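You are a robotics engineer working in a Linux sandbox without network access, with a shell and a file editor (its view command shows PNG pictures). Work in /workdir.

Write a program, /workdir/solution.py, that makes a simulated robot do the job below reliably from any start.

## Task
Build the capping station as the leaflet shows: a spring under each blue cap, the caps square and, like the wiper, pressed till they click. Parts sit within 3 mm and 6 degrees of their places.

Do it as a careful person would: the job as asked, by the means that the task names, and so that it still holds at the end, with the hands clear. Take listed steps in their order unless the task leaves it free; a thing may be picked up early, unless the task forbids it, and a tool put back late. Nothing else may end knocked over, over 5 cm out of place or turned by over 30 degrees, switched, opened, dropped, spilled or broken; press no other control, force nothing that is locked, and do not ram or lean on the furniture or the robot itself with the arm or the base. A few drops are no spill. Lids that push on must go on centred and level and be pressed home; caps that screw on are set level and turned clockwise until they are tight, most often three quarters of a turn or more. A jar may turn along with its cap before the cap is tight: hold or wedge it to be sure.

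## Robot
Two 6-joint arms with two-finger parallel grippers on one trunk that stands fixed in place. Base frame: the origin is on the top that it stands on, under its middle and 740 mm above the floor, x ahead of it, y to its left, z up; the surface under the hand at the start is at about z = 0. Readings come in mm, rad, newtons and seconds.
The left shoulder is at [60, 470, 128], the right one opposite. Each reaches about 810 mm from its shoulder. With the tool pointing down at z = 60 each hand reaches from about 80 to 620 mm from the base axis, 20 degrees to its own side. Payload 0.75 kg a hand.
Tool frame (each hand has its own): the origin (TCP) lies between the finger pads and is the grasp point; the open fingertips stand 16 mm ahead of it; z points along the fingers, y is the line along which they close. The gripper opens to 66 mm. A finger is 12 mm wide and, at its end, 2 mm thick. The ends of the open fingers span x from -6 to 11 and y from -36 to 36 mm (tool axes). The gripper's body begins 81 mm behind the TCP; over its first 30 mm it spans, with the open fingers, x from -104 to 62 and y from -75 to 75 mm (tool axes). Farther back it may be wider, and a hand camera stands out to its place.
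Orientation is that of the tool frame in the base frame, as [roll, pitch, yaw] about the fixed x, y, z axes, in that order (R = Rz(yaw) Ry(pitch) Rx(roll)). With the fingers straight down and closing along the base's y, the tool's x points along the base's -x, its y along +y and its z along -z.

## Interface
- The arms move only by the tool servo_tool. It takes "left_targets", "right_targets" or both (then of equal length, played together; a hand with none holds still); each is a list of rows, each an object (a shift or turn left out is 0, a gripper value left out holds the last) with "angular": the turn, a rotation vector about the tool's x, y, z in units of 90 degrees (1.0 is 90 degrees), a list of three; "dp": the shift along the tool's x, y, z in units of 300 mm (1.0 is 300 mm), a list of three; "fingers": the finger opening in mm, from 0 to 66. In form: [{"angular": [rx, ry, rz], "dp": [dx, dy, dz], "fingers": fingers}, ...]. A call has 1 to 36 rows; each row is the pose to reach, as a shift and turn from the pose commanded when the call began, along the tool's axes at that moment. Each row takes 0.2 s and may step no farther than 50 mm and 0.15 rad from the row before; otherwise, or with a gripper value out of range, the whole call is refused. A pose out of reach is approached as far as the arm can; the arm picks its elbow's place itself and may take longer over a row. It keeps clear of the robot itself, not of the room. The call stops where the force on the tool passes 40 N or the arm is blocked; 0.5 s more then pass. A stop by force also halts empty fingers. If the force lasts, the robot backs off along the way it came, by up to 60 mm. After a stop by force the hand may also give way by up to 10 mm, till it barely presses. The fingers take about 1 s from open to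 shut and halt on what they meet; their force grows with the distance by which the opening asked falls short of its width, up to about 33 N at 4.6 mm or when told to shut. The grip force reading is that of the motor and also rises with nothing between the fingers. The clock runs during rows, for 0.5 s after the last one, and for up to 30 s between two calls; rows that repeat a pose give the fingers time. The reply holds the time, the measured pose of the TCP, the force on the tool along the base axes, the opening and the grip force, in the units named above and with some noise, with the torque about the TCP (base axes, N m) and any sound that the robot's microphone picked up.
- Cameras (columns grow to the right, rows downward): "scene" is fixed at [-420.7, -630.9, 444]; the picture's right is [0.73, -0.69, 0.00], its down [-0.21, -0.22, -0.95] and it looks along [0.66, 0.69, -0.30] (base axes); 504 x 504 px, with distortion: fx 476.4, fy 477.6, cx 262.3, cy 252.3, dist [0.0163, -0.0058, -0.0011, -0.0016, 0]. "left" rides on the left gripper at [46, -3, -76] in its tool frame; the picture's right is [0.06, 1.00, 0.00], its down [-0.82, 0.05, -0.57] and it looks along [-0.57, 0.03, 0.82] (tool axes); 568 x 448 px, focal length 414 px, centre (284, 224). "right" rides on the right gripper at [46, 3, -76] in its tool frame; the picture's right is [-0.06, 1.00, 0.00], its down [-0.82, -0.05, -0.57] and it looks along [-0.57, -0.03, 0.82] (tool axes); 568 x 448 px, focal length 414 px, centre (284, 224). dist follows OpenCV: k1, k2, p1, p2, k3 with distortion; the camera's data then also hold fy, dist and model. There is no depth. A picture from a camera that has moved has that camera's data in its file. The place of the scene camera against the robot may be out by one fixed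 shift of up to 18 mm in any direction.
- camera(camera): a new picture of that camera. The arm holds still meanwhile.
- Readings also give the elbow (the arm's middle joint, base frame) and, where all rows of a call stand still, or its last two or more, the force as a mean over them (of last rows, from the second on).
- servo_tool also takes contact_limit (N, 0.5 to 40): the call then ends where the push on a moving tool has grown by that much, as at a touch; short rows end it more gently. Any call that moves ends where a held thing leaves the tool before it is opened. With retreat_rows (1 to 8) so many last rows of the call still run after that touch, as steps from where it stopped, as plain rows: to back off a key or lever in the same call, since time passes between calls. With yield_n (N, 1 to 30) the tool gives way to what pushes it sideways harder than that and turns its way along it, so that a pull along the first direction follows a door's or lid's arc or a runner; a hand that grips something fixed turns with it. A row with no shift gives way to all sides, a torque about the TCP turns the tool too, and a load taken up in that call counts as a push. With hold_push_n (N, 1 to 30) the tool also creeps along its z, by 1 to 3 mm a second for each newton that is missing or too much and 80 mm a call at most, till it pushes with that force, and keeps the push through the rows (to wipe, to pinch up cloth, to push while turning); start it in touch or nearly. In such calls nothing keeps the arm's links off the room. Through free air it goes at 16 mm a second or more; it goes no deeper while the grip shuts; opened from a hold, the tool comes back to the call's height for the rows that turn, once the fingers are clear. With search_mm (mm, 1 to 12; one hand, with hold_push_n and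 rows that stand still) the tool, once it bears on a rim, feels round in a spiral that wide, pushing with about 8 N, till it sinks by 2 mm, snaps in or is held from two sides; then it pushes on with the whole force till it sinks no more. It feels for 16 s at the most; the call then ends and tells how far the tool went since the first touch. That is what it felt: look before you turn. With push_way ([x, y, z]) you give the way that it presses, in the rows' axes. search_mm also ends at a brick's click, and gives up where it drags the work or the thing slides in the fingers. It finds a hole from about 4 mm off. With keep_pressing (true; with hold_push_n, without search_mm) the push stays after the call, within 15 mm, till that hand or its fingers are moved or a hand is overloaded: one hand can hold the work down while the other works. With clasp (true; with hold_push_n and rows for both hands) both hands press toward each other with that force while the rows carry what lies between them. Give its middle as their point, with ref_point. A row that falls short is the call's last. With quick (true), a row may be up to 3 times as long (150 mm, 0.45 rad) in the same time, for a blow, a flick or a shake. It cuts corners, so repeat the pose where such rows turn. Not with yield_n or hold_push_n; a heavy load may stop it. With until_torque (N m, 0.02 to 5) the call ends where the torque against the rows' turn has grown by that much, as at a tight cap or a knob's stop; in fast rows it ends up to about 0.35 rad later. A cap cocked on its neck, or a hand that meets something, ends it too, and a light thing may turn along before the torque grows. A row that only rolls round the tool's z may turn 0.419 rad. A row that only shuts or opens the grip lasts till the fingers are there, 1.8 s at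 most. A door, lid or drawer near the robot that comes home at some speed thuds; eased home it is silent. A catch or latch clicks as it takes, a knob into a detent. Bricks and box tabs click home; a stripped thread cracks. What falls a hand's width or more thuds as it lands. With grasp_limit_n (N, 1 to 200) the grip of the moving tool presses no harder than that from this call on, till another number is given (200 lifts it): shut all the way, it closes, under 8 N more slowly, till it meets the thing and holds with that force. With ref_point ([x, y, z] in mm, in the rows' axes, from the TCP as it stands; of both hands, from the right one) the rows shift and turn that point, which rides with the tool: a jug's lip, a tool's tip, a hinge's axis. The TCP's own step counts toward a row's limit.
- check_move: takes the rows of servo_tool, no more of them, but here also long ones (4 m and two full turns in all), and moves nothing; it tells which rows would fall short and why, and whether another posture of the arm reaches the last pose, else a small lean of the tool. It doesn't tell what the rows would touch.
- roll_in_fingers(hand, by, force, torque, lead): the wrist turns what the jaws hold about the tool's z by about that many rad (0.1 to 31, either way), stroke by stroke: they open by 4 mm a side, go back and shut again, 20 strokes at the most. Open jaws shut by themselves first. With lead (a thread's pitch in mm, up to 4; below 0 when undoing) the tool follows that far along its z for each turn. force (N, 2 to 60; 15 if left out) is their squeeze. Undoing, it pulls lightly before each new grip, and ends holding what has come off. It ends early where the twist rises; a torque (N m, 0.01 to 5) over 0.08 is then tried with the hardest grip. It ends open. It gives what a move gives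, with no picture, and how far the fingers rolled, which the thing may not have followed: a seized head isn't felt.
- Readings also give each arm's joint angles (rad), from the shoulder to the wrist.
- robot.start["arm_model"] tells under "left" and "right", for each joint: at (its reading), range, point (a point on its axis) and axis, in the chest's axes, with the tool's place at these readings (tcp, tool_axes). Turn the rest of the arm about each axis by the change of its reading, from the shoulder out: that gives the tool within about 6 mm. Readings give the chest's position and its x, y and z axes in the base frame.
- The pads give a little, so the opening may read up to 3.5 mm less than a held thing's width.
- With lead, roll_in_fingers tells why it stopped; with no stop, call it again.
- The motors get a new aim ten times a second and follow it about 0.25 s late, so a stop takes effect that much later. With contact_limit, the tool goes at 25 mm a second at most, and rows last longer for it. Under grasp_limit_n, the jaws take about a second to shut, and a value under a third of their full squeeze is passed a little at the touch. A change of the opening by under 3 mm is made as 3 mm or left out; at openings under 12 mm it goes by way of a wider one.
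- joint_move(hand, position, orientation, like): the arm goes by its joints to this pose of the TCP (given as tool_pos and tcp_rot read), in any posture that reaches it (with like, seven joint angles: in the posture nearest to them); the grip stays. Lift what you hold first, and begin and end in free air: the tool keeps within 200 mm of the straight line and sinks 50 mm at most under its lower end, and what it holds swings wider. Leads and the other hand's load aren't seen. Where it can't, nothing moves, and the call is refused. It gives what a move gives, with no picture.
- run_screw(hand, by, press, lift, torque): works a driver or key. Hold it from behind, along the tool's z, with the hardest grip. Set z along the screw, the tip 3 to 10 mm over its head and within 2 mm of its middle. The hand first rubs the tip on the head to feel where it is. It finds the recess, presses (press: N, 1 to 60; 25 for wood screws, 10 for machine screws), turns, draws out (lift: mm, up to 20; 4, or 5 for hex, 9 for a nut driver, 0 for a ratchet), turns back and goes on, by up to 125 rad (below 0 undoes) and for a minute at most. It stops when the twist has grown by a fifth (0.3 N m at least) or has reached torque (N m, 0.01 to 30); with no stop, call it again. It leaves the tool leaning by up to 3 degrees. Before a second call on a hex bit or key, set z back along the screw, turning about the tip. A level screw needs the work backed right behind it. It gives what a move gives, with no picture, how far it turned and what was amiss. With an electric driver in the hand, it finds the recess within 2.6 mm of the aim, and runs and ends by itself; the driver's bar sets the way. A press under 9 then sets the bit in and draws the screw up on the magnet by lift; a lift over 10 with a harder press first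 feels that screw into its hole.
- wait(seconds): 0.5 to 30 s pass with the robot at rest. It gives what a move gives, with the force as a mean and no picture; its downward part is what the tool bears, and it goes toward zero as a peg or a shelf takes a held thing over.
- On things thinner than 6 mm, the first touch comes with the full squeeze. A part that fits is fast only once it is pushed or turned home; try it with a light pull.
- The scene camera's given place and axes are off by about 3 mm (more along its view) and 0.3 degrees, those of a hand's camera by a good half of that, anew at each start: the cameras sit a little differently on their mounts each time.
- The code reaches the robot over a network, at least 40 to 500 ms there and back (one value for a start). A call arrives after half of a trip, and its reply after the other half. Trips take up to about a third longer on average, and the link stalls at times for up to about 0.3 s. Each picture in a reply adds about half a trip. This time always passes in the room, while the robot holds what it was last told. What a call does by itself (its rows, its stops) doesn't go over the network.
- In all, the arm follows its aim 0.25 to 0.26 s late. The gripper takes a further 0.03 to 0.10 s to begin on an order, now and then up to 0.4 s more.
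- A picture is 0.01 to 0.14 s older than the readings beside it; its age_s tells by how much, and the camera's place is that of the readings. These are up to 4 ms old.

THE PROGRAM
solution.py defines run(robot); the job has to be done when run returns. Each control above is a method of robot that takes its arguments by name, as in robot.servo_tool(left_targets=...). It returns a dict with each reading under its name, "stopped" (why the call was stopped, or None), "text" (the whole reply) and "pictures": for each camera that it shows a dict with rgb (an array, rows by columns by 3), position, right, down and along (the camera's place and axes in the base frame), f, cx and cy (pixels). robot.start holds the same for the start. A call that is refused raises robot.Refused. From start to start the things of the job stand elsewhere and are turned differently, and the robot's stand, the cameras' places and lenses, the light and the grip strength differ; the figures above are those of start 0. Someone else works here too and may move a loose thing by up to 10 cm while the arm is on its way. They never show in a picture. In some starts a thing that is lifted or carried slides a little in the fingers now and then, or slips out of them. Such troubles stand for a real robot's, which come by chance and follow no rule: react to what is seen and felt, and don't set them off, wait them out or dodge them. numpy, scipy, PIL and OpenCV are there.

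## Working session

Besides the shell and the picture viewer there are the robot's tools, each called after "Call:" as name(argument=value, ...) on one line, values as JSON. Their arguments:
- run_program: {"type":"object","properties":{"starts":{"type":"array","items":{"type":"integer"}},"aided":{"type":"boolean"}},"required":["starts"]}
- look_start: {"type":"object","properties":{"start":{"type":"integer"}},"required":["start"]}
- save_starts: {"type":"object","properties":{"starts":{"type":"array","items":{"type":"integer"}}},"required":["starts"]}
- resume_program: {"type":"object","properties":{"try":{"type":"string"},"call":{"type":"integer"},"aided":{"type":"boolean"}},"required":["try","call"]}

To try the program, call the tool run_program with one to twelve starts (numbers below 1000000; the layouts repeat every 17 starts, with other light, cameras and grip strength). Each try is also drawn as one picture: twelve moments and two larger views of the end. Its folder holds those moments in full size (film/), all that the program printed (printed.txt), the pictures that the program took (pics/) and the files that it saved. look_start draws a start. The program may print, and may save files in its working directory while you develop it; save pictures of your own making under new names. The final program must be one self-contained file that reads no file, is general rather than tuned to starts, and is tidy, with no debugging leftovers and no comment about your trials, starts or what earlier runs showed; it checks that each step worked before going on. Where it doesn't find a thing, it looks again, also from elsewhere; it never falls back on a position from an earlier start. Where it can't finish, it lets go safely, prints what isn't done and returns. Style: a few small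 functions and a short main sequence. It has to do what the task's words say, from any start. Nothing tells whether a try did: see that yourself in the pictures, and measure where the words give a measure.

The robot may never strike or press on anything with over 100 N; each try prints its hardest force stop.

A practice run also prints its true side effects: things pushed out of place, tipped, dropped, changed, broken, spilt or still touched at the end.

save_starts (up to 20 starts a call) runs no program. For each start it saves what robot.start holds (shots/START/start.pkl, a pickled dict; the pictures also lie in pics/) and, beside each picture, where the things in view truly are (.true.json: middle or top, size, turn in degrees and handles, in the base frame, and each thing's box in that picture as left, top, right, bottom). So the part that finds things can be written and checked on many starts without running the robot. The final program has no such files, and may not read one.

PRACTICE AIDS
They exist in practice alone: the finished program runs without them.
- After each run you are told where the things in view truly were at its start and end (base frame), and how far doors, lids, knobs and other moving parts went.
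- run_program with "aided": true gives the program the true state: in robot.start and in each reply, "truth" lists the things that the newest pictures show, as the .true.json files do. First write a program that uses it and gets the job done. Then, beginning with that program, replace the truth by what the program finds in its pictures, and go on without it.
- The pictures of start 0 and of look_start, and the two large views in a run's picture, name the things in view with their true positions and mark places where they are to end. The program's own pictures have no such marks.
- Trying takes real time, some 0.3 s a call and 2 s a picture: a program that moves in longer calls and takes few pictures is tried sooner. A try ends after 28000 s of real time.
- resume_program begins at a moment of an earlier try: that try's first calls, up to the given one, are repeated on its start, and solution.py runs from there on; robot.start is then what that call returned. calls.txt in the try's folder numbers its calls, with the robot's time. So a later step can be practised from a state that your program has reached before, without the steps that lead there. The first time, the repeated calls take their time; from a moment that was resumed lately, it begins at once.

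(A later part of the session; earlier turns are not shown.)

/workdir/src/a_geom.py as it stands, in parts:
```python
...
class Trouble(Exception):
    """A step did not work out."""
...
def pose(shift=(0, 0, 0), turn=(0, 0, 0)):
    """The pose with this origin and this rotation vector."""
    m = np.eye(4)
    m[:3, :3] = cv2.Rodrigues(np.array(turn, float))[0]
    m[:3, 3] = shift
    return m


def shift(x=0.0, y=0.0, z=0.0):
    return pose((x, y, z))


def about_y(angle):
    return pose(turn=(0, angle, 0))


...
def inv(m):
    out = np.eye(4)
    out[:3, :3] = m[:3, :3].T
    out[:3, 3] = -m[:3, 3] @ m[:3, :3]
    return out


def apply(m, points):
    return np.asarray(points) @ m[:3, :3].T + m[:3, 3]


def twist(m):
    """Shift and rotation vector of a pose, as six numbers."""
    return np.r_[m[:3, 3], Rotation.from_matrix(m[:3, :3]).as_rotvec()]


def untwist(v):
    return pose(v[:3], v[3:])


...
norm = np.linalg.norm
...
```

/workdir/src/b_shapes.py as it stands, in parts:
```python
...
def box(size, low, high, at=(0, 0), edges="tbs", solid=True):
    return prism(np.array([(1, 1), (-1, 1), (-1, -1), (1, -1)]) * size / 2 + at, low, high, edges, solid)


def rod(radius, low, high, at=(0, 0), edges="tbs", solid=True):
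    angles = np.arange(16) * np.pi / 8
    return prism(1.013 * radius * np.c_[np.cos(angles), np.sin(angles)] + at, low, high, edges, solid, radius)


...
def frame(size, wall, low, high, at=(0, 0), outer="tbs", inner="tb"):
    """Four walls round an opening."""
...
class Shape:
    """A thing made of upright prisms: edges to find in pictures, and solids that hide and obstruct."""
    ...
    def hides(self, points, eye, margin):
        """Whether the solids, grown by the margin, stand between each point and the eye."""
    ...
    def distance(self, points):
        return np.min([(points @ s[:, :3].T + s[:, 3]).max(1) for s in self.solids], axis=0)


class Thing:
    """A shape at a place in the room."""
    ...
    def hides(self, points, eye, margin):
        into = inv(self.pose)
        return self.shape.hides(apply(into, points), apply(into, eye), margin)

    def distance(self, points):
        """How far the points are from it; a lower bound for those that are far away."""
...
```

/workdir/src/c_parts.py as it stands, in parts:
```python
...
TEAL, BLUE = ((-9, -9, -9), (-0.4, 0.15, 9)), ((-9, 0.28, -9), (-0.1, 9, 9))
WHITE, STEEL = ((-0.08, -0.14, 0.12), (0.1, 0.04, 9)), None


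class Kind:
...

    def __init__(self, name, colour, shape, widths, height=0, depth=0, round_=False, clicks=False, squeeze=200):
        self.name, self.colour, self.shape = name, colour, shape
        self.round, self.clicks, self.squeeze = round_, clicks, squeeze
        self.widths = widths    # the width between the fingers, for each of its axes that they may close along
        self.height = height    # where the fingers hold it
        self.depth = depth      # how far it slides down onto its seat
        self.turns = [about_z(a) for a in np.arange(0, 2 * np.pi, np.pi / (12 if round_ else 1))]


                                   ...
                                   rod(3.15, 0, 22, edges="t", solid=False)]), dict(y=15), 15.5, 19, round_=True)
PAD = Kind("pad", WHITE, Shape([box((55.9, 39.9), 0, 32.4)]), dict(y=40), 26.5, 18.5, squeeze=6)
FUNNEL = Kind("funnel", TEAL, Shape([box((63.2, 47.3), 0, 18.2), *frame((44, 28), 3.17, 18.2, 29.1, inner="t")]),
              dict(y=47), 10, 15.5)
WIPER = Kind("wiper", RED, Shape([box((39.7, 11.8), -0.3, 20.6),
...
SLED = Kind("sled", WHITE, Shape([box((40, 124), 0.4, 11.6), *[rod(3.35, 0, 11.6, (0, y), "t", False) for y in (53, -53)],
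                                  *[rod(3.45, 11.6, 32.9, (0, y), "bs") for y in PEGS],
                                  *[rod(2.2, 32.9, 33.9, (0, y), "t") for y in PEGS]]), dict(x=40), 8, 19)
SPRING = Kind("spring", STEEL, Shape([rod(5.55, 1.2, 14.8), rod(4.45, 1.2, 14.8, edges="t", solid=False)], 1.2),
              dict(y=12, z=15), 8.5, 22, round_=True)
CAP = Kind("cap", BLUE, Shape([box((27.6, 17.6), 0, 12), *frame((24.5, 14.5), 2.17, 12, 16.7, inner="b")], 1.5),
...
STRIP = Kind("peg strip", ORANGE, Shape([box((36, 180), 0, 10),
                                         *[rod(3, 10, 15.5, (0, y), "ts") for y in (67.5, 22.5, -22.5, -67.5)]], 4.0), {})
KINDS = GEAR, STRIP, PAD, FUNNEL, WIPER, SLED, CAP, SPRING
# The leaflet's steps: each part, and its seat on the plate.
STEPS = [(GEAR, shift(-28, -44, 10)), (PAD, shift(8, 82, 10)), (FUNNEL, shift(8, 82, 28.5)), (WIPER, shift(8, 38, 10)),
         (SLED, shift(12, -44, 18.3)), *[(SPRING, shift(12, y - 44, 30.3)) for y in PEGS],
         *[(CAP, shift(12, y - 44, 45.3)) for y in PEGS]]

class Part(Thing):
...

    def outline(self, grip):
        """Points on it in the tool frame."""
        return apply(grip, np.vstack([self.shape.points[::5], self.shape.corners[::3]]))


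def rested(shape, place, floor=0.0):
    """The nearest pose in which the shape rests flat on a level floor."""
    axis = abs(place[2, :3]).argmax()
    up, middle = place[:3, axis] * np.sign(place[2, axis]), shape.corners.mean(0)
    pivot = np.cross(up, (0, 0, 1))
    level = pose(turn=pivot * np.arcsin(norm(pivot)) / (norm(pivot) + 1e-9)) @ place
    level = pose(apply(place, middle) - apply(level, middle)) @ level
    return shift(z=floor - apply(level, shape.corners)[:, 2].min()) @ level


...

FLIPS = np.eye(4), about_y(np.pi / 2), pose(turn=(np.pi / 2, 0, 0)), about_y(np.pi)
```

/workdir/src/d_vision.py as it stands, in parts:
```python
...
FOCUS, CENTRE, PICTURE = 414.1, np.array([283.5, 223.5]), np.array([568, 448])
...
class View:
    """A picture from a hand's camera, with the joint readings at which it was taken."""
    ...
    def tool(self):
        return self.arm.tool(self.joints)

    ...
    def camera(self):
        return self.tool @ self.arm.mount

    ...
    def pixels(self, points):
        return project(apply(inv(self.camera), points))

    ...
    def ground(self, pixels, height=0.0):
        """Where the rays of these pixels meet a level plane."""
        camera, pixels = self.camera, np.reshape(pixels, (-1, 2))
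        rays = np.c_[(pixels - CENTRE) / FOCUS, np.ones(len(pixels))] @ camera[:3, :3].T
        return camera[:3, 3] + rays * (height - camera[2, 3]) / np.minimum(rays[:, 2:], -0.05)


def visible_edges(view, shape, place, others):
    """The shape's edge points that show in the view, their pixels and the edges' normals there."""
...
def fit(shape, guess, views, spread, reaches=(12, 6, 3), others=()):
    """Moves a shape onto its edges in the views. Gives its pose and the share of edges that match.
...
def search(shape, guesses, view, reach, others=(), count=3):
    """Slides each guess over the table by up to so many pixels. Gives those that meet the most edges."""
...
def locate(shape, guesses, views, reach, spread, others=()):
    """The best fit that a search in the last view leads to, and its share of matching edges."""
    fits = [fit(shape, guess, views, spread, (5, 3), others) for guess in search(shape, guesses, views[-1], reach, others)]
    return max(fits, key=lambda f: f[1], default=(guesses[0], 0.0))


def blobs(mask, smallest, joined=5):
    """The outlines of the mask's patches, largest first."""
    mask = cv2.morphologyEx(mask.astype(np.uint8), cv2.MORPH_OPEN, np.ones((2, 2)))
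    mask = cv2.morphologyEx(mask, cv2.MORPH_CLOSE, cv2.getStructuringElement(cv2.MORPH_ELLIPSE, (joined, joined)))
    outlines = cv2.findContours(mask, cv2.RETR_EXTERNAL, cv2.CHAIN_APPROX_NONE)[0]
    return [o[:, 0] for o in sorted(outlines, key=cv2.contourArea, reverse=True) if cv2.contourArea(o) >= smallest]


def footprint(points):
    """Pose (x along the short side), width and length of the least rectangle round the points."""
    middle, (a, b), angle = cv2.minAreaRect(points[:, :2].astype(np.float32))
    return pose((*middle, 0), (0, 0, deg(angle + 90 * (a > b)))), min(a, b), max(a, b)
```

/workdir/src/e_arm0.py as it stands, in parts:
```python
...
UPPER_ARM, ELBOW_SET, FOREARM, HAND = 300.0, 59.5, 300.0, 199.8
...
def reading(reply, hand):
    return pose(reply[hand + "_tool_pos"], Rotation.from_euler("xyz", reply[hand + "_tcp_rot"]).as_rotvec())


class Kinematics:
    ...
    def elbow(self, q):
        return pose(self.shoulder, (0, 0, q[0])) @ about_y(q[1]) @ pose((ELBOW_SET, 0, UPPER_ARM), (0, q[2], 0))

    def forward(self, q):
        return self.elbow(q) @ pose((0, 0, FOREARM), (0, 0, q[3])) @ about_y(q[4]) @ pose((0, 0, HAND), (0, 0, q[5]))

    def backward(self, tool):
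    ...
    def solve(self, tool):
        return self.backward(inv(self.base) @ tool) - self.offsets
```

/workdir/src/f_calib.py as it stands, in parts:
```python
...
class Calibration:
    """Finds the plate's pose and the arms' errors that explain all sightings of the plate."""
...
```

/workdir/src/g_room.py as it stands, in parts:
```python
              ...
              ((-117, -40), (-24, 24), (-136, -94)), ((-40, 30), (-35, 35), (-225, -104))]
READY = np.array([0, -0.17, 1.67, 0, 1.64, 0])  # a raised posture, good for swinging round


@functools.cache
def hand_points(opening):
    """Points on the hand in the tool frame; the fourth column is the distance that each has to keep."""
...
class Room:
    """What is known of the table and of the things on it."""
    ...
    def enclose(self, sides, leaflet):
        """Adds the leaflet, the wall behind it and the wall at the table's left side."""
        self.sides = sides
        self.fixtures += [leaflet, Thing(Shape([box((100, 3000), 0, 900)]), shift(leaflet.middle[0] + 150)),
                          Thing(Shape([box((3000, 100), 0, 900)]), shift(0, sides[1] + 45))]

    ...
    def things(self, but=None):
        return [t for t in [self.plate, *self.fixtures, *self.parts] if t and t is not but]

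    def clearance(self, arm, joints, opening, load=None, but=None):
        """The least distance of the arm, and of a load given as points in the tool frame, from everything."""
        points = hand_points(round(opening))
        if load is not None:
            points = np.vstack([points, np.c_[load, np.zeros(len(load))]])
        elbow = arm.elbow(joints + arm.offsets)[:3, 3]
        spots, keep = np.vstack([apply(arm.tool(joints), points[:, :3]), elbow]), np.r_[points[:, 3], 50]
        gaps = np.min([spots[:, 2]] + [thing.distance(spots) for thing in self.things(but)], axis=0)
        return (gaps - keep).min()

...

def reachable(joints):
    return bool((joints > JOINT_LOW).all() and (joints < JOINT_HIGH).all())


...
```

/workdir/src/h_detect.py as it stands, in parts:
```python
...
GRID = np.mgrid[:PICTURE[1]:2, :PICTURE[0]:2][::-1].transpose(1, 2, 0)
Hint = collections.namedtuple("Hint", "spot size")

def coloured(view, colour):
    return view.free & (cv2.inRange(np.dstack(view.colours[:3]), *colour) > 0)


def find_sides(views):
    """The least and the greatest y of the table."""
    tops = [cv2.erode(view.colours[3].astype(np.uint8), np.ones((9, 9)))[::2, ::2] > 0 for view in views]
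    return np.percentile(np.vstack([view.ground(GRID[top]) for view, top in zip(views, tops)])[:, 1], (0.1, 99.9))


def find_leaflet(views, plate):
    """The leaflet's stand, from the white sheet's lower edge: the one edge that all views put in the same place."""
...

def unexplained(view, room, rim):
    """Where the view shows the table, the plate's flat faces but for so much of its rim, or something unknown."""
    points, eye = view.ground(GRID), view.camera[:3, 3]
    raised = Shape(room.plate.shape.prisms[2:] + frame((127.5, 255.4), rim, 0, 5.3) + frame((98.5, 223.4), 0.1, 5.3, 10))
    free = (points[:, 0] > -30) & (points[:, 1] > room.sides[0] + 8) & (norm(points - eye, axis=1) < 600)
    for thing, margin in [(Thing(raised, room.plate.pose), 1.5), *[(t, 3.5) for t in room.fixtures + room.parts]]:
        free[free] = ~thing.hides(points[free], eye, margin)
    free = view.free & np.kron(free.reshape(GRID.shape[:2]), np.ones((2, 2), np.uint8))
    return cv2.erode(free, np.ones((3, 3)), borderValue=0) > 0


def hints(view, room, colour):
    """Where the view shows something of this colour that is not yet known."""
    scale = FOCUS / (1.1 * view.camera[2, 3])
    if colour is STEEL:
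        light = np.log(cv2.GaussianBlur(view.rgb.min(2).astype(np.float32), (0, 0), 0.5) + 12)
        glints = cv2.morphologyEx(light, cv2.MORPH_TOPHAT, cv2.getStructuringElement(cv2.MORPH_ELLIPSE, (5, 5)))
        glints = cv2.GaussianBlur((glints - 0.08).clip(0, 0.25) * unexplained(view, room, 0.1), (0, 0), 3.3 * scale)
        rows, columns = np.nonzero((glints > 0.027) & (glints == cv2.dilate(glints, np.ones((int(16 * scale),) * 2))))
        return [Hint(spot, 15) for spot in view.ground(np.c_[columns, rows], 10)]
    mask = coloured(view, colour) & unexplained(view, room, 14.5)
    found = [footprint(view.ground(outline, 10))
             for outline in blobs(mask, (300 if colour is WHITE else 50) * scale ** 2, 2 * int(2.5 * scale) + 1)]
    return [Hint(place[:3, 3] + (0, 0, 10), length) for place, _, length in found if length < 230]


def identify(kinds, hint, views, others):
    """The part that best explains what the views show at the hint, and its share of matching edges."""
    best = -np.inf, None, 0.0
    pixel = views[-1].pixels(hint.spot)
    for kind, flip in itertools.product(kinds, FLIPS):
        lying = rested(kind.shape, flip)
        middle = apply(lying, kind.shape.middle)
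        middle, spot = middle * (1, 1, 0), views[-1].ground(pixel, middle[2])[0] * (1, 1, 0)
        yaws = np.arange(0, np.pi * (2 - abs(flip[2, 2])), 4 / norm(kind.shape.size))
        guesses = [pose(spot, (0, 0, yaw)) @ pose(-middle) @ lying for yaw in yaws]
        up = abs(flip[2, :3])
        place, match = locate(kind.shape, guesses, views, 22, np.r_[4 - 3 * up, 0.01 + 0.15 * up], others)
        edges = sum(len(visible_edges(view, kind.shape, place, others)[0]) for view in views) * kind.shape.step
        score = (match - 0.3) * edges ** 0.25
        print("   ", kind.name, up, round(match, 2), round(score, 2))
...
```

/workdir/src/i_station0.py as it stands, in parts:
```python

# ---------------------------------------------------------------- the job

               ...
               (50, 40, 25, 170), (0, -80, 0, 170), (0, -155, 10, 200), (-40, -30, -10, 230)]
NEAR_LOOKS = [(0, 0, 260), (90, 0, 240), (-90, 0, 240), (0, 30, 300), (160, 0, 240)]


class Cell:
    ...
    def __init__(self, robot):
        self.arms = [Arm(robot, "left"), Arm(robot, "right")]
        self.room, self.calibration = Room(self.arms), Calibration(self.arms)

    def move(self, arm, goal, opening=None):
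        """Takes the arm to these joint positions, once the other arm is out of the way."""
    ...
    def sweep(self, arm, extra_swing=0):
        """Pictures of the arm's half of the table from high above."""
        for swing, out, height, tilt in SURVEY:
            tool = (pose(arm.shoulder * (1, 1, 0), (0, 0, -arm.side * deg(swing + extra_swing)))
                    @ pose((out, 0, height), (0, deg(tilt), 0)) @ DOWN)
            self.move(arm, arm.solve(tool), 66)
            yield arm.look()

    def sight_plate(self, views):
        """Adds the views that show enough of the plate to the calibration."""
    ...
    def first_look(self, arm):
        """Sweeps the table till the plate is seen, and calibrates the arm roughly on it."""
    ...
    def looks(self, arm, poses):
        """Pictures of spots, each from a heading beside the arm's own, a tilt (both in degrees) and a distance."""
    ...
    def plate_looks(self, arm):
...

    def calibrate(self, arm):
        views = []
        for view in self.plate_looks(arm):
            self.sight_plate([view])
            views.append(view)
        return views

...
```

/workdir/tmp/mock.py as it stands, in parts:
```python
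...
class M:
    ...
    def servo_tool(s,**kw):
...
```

```bash
cd /workdir && cp -r src src_v1 && python - <<'E'
s=open('src/c_parts.py').read()
s=s.replace('''

FLIPS = np.eye(4), about_y(np.pi / 2), pose(turn=(np.pi / 2, 0, 0)), about_y(np.pi)
''','')
s=s.replace('''WHITE, STEEL = ((-0.08, -0.14, 0.12), (0.1, 0.04, 9)), None
''','''WHITE, STEEL = ((-0.08, -0.14, 0.12), (0.1, 0.04, 9)), None
POSTURES = np.eye(4), about_y(np.pi / 2), pose(turn=(np.pi / 2, 0, 0)), about_y(np.pi)  # upright, on a side, upturned
''')
s=s.replace('''    def __init__(self, name, colour, shape, widths, height=0, depth=0, round_=False, clicks=False, squeeze=200):
        self.name, self.colour, self.shape = name, colour, shape
''','''    def __init__(self, name, colour, shape, widths, height=0, depth=0,
                 postures=4, round_=False, clicks=False, squeeze=200):
        self.name, self.colour, self.shape, self.postures = name, colour, shape, POSTURES[:postures]
''')
s=s.replace("26.5, 18.5, squeeze=6)","26.5, 18.5, postures=3, squeeze=6)")
s=s.replace("dict(y=12, z=15), 8.5, 22, round_=True)","dict(y=12, z=15), 9.5, 22, postures=2, round_=True)")
s=s.replace('''                                         *[rod(3, 10, 15.5, (0, y), "ts") for y in (67.5, 22.5, -22.5, -67.5)]], 4.0), {})''','''                                         *[rod(3, 10, 15.5, (0, y), "ts") for y in (67.5, 22.5, -22.5, -67.5)]], 3.0),
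             {}, postures=1)''')
s=s.replace("(FUNNEL, shift(8, 82, 28.5))","(FUNNEL, shift(8, 82, 29.7))").replace("(SLED, shift(12, -44, 18.3))","(SLED, shift(12, -44, 18.7))").replace("y - 44, 30.3","y - 44, 30.5").replace("y - 44, 45.3","y - 44, 45.7").replace("dict(y=47), 10, 15.5","dict(y=47), 10, 14.5").replace("dict(x=40), 8, 19","dict(x=40), 8, 18.5")
s=s.replace('''    axis = abs(place[2, :3]).argmax()
    up, middle = place[:3, axis] * np.sign(place[2, axis]), shape.corners.mean(0)
''','''    axis = abs(place[2, :3]).argmax()
    up, middle = place[:3, axis] * np.sign(place[2, axis]), shape.middle
''')
# the spring's end coils reach beyond the edges that show
s=s.replace('Shape([rod(5.55, 1.2, 14.8), rod(4.45, 1.2, 14.8, edges="t", solid=False)], 1.2)','Shape([rod(5.55, 1.2, 14.8), rod(4.45, 1.2, 14.8, edges="t", solid=False),\n                                      rod(6, 0, 15.4, edges="", solid=False)], 1.2)')
open('src/c_parts.py','w').write(s)

s=open('src/d_vision.py').read()
s=s.replace('''    """The best fit that a search in the last view leads to, and its share of matching edges."""
    fits = [fit(shape, guess, views, spread, (5, 3), others) for guess in search(shape, guesses, views[-1], reach, others)]
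''','''    """The best fit that a search in any of the views leads to, and its share of matching edges."""
    fits = [fit(shape, guess, views, spread, (5, 3), others)
            for view in views for guess in search(shape, guesses, view, reach, others)]
''')
open('src/d_vision.py','w').write(s)

s=open('src/h_detect.py').read()
s=s.replace('Hint = collections.namedtuple("Hint", "spot size")','Hint = collections.namedtuple("Hint", "colour spot size")')
s=s[:s.index("def unexplained")]+'''def unexplained(view, room, rim):
    """Where the view shows the table, the plate's bare faces but for so much of its rim, or something unknown."""
    points, eye = view.ground(GRID), view.camera[:3, 3]
    details = Shape([*room.plate.shape.prisms[2:], box((57, 41), 10, 11, (8, 82)),
                     *frame((127.5, 255.4), rim, 0, 5.3), *frame((98.5, 223.4), 0.1, 5.3, 10)], 99)
    free = (points[:, 0] > -30) & (points[:, 1] > room.sides[0] + 8) & (norm(points - eye, axis=1) < 600)
    for thing, margin in [(Thing(details, room.plate.pose), 1.5), *[(t, 3.5) for t in room.fixtures + room.parts]]:
        free[free] = ~thing.hides(points[free], eye, margin)
    free = view.free & np.kron(free.reshape(GRID.shape[:2]), np.ones((2, 2), np.uint8))
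    return cv2.erode(free, np.ones((3, 3)), borderValue=0) > 0


def hints(view, room, colours):
    """Where the view shows something of these colours that is not yet known."""
    scale, found = FOCUS / (1.1 * view.camera[2, 3]), []
    unknown = functools.cache(functools.partial(unexplained, view, room))
    for colour in colours:
        if colour is STEEL:
            light = np.log(cv2.GaussianBlur(view.rgb.mean(2, dtype=np.float32), (0, 0), 0.5) + 12)
            glints = cv2.morphologyEx(light, cv2.MORPH_TOPHAT, cv2.getStructuringElement(cv2.MORPH_ELLIPSE, (5, 5)))
            glints = cv2.GaussianBlur((glints - 0.08).clip(0, 0.25) * unknown(0.1), (0, 0), 3.3 * scale)
            rows, columns = np.nonzero((glints > 0.027) & (glints == cv2.dilate(glints, np.ones((int(20 * scale),) * 2))))
            found += [Hint(colour, spot, 15) for spot in view.ground(np.c_[columns, rows], 10)]
        else:
            least = (300 if colour is WHITE else 50) * scale ** 2
            patches = [footprint(view.ground(outline, 10))
                       for outline in blobs(coloured(view, colour) & unknown(14.5), least, 2 * int(2.5 * scale) + 1)]
            found += [Hint(colour, place[:3, 3] + (0, 0, 10), length) for place, _, length in patches if length < 230]
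    return found


def floors(station, spot):
    """The heights of the table and of the station's wide faces near the spot."""
    x, y, _ = apply(inv(station.pose), spot)
    return {0} | {p["high"] for p in station.shape.prisms if np.ptp(p["outline"], axis=0).min() > 30
                  and cv2.pointPolygonTest(p["outline"].astype(np.float32), (x, y), True) > -15}


def identify(hint, views, room):
    """The part that best explains what the views show at a hint from the last one, and its share of matching edges."""
    best, pixel, others = (-np.inf, None, 0.0), views[-1].pixels(hint.spot), room.near(hint.spot, 40 + hint.size / 2)
    for kind, floor in itertools.product([k for k in KINDS if k.colour is hint.colour], floors(room.plate, hint.spot)):
        for posture in kind.postures:
            lying = rested(kind.shape, posture, floor)
            x, y, z = apply(lying, kind.shape.middle)
            spot, up = views[-1].ground(pixel, z)[0] * (1, 1, 0), abs(posture[2, :3])
            guesses = [pose(spot, (0, 0, yaw)) @ shift(-x, -y) @ lying
                       for yaw in np.arange(0, np.pi * (2 - up[2]), 4 / norm(kind.shape.size))]
            place, match = locate(kind.shape, guesses, views, 22, np.r_[4 - 3 * up, 0.01 + 0.15 * up], others)
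            edges = sum(len(visible_edges(view, kind.shape, place, others)[0]) for view in views) * kind.shape.step
            score = (match - 0.3) * edges ** 0.25
            print("    is it", kind.name, floor, up, round(match, 2), round(score, 2))
            if score > best[0]:
                best = score, Part(kind, rested(kind.shape, place, floor)), match
    return best[1:]
'''
open('src/h_detect.py','w').write(s)

s=open('src/g_room.py').read()
s=s[:s.index("    def clearance(")]+'''    def clearance(self, arm, joints, opening, load=None, but=None, floor=0):
        """The least distance of the arm, and of a load given as points in the tool frame, from everything."""
        points = hand_points(round(opening))
        if load is not None:
            points = np.vstack([points, np.c_[load, np.zeros(len(load))]])
        forearm = apply(arm.elbow(joints + arm.offsets), [(0, 0, 0), (0, 0, 100), (0, 0, 200)])
        spots, keep = np.vstack([apply(arm.tool(joints), points[:, :3]), forearm]), np.r_[points[:, 3], 50, 35, 35]
        gaps = np.min([spots[:, 2] - floor] + [thing.distance(spots) for thing in self.things(but)], axis=0)
        return (gaps - keep).min()

    def route(self, arm, goal, opening):
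        """A way through free air to the goal: up, across and down, as low as is safe above any loose part."""
        part = arm.held and arm.held.part
        measure = functools.partial(self.clearance, arm, opening=max(opening, arm.opening),
                                    load=part and part.outline(), but=part, floor=25)

        def free(a, b, need):
            return all(measure(q) > need for q in np.linspace(a, b, 3 + int(20 * abs(a - b).max())))

        def exits(q):
            for rise, share in EXITS:
                top = arm.solve(shift(z=rise) @ arm.tool(q))
                high = top + share * (READY - top) * (0, 1, 1, 1, 1, 0)
                if not rise or reachable(top):
                    yield [q] + [top] * (rise > 0) + [high] * (share > 0)

        tight = min(15, measure(arm.joints) - 3, measure(goal) - 3)
        ups, downs = ([way for way in exits(q) if all(free(a, b, tight) for a, b in zip(way, way[1:]))]
                      for q in (arm.joints, goal))
        for need in (15, tight):
            for i, k in sorted(itertools.product(range(len(ups)), range(len(downs))), key=sum):
                if free(ups[i][-1], downs[k][-1], need):
                    return ups[i][1:] + downs[k][::-1]
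        raise Trouble(f"no free way for the {arm.hand} arm")


'''+s[s.index("def reachable"):]
s=s.replace('''good for swinging round
''','''good for swinging round
# Ways to leave a place: straight up by so much, and then such a share of the way to the raised posture.
EXITS = [(0, 0), (30, 0), (70, 0), (0, 0.15), (30, 0.3), (0, 0.5), (30, 0.6), (0, 1)]
''')
open('src/g_room.py','w').write(s)
s=open('src/c_parts.py').read()
s=s.replace('''    def outline(self, grip):
        """Points on it in the tool frame."""
        return apply(grip,''','''    def outline(self):
        """Points on it in the tool frame."""
        return apply(self.grip,''')
open('src/c_parts.py','w').write(s)
E
cat > src/e_arm1.py <<'E'


SAG = np.array([0, -18, -11.5, 0, 2.5, 0]) / 1000  # by how much each joint's aim has to lead to bear the arm's weight
SLACK = np.array([4.5, 12.5, 8, 3, 3, 5]) / 1000   # how far each joint trails its aim, by friction
STIFFNESS = 260e3                                  # of the shoulder and the elbow, N mm / rad


class Arm(Kinematics):
    """An arm in motion. Its joints come to rest near their goal if they are given the right aim."""

    def __init__(self, robot, hand):
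        super().__init__(robot.start, hand)
        self.robot, self.held, self.clicked, self.tint, self.sag = robot, None, False, np.zeros(2), SAG
        self.aim = self.goal = self.backward(reading(robot.start, hand))
        self.read(robot.joint_move(hand=hand, position=robot.start[hand + "_tool_pos"],
                                   orientation=robot.start[hand + "_tcp_rot"]))

    def read(self, reply):
        self.joints = self.backward(reading(reply, self.hand))
        self.opening, self.push = reply[self.hand + "_opening"], reply[self.hand + "_wrist_force"][2]
        self.clicked |= "snap" in str(reply.get("heard"))

    @property
    def now(self):
        return self.tool(self.joints)

    def look(self):
        return View(self, self.robot.camera(camera=self.hand)["pictures"][self.hand]["rgb"])

    def send(self, aims, fingers=None, **options):
        """Gives the joints these aims, one a row."""
        for first in range(0, len(aims), 36):
            batch, base = aims[first:first + 36], inv(self.forward(self.aim))
            steps = [twist(base @ self.forward(aim)) for aim in batch]
            rows = [dict(dp=list(s[:3] / 300), angular=list(s[3:] / (np.pi / 2))) for s in steps]
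            if fingers is not None:
                rows[0]["fingers"] = float(fingers)
            try:
                reply = self.robot.servo_tool(**{self.hand + "_targets": rows}, **options)
            except self.robot.Refused as refusal:
                raise Trouble(f"a move was refused: {refusal}") from refusal
            self.read(reply)
            self.aim = batch[-1]
            if reply["stopped"]:
                self.aim = self.goal = self.joints
                raise Trouble(reply["stopped"])

    def aim_for(self, joints, way=0):
        """The aim that takes the joints to these positions if they get there turning this way (1 or -1)."""
        return joints + self.sag + way * SLACK

    def rows(self, start, end, pace):
        """Joint positions from start to end, at most about pace mm apart and gentle at both ends."""
        a, b = self.forward(start), self.forward(end)
        turn = abs(end - start)[[0, 3, 5]].sum() + abs((end - start)[[1, 2, 4]].sum())
        count = int(1.6 * max(norm(a[:3, 3] - b[:3, 3]) * (1 + 0.1 * abs(end[0] - start[0])) / pace, turn / 0.13)) + 2
        return [start + (end - start) * (1 - np.cos(np.pi * i / count)) / 2 for i in range(1, count + 1)]

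    def follow(self, path, fingers=None, pace=40):
        """Goes through free air along these joint positions."""
        way = np.clip((path[-1] - ([self.joints] + path)[-2]) / 0.002, -1, 1)
        stops = [self.aim, *map(self.aim_for, path[:-1]), self.aim_for(path[-1], way)]
        self.send([row for a, b in zip(stops, stops[1:]) for row in self.rows(a, b, pace)], fingers)
        self.goal = path[-1]

    def glide(self, tool, pace):
        """Goes on along a straight line, slowing down. Joints that have to turn round take up their slack first."""
        start, goal = self.tool(self.goal), self.solve(tool)
        move, way = twist(inv(start) @ tool), np.clip((goal - self.goal) / 0.003, -1, 1)
        shares = np.sin(np.linspace(0, np.pi / 2, int(max(norm(move[:3]) / pace, norm(move[3:]) / 0.02)) + 3))
        aims = [self.aim_for(self.solve(start @ untwist(move * share)), way) for share in shares]
        self.send(self.rows(self.aim, aims[0], 4 * pace)[1:] + aims[1:])
        self.goal = goal

    def settle(self, tool, onward, point, tolerance):
        """Brings a point of the tool to rest exactly, with the slack taken up for going on to a second pose."""
        self.goal = self.solve(tool)
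        way = np.where(self.solve(onward) - self.goal < -0.002, -1, 1)
        for attempt in range(5):
            aim, back = self.aim_for(self.goal, way), self.aim_for(self.goal, -way) - way * (0.4 * SLACK + 0.003)
            self.send(self.rows(self.aim, back, 10) + list(np.linspace(back, aim, 5)))
            miss = apply(self.now, point) - apply(tool, point)
            print("    settle", miss, (self.joints - self.goal) * 1000, (self.sag - SAG) * 1000)
            if norm(miss * (1, 1, 0.3)) < tolerance * (1 + 0.15 * attempt):
                return
            self.sag = (self.sag + 0.4 * (self.goal - self.joints)).clip(SAG - 0.008, SAG + 0.008)

    def stir(self, radius):
        """Circles the fingertips about their place with the wrist, widening out and closing in again."""
        self.send([self.aim + radius / HAND * np.sin(angle / 6) * np.array([0, 0, 0, np.cos(angle), np.sin(angle), 0])
                   for angle in np.linspace(0, 6 * np.pi, 25)[1:]])

    def press(self, point, force):
        """Bears straight down on what a point of the tool rests on."""
        spot = self.joints + self.offsets
        levers = np.array([apply(self.forward(spot) - self.forward(spot + 1e-4 * axis), point)[2] / 1e-4
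                           for axis in np.eye(6)])
        aim = self.aim_for(self.joints, np.clip(levers / 200, -1, 1)) + levers * force / STIFFNESS
        self.send(list(np.linspace(self.aim, aim, 5)[1:]))

    def relax(self):
        """Stops pushing on anything."""
        self.send(self.rows(self.aim, self.aim_for(self.joints), 5))
        self.goal = self.joints

    def rise(self, height):
        self.glide(shift(z=height) @ self.tool(self.goal), 3.5)

    def fingers(self, opening, squeeze=200):
        self.send([self.aim], opening, grasp_limit_n=squeeze)
E
python - <<'E'
s=open('/workdir/src/i_station0.py').read()
s=s.replace("# ---------------------------------------------------------------- the job","# ---------------------------------------------------------------- looking round")
s=s.replace('''NEAR_LOOKS = [(0, 0, 260), (90, 0, 240), (-90, 0, 240), (0, 30, 300), (160, 0, 240)]
''','''# Looks round a spot (heading, tilt, distance), and close looks at it in the order of their preference (tilt, heading).
NEAR_LOOKS = [(0, 0, 260), (90, 0, 240), (-90, 0, 240), (0, 30, 300), (160, 0, 240)]
CLOSE_LOOKS = list(itertools.product((0, 20, -20, 35), (0, 90, -90, 170, 45, -45, 135, -135)))
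''')
s=s.replace('''        self.room, self.calibration = Room(self.arms), Calibration(self.arms)
''','''        self.room, self.calibration = Room(self.arms), Calibration(self.arms)
        self.lost_at = None
''')
s=s[:s.index("    def calibrate(self, arm):")]+'''    def survey(self):
        """Maps the room, calibrates both arms on the plate, and gives all the views taken."""
        views = [view for arm in self.arms for view in self.first_look(arm)]
        self.room.enclose(find_sides(views), find_leaflet(views, self.room.plate.pose))
        for arm in self.arms:
            for view in self.plate_looks(arm):
                self.sight_plate([view])
                views.append(view)
        self.lost_at = self.room.plate.middle
        return views

    def nearest_first(self, spot):
        return sorted(self.arms, key=lambda arm: norm(spot - arm.shoulder))

    def views_round(self, spot):
        """Pictures of the surroundings of a spot, and then of everything."""
        arms = self.nearest_first(spot)
        yield from self.looks(arms[0], [(spot * (1, 1, 0), *rest) for rest in NEAR_LOOKS])
        for extra_swing, arm in itertools.product((0, 12), arms):
            yield from self.plate_looks(arm)
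            yield from self.sweep(arm, extra_swing)

    def close_views(self, spot, size):
        """Up to four close pictures of a thing of this size, from different sides."""
        poses = [(spot, heading, tilt, 135 + 0.7 * size) for tilt, heading in CLOSE_LOOKS]
        return itertools.islice((view for arm in self.nearest_first(spot) for view in self.looks(arm, poses)), 4)

    def inspect(self, hint):
        """Looks closely at a hint, and notes the part that is there, if any."""
        views, blanks, spot = [], 0, hint.spot
        for view in self.close_views(spot, hint.size):
            near = [h for h in hints(view, self.room, [hint.colour]) if norm(h.spot - spot) < 25 + h.size / 2]
            blanks += not near
            if blanks > len(views) + 1:
                break
            views += [view] * bool(near)
            if near and len(views) > 1:
                part, match = identify(min(near, key=lambda h: norm(h.spot - spot)), views, self.room)
                print("    inspected", part.kind.name, round(match, 2), part.middle, part.pose[2, :3], len(views))
                if match > 0.66 - 0.04 * len(views):
                    self.room.parts.append(part)
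                    return
        print("    nothing at", spot)

    def look_for(self, kind, count, views):
        """Follows up the hints in the views till so many loose parts of the kind are known. Tells whether they are."""
        def enough():
            return sum(part.kind is kind for part in self.room.parts) >= count

        views, examined = iter(views), []
        while not enough() and (view := next(views, None)):
            for hint in hints(view, self.room, [kind.colour]):
                if not enough() and all(norm(hint.spot - spot) > 12 for spot in examined):
                    examined.append(hint.spot)
                    self.inspect(hint)
        return enough()

    def forget(self, part):
        """Notes that a part is no longer where it was thought to be."""
        self.room.parts.remove(part)
        self.lost_at = part.middle
'''
open('/workdir/src/i_station0.py','w').write(s)
E
```

```text
(no output)
```

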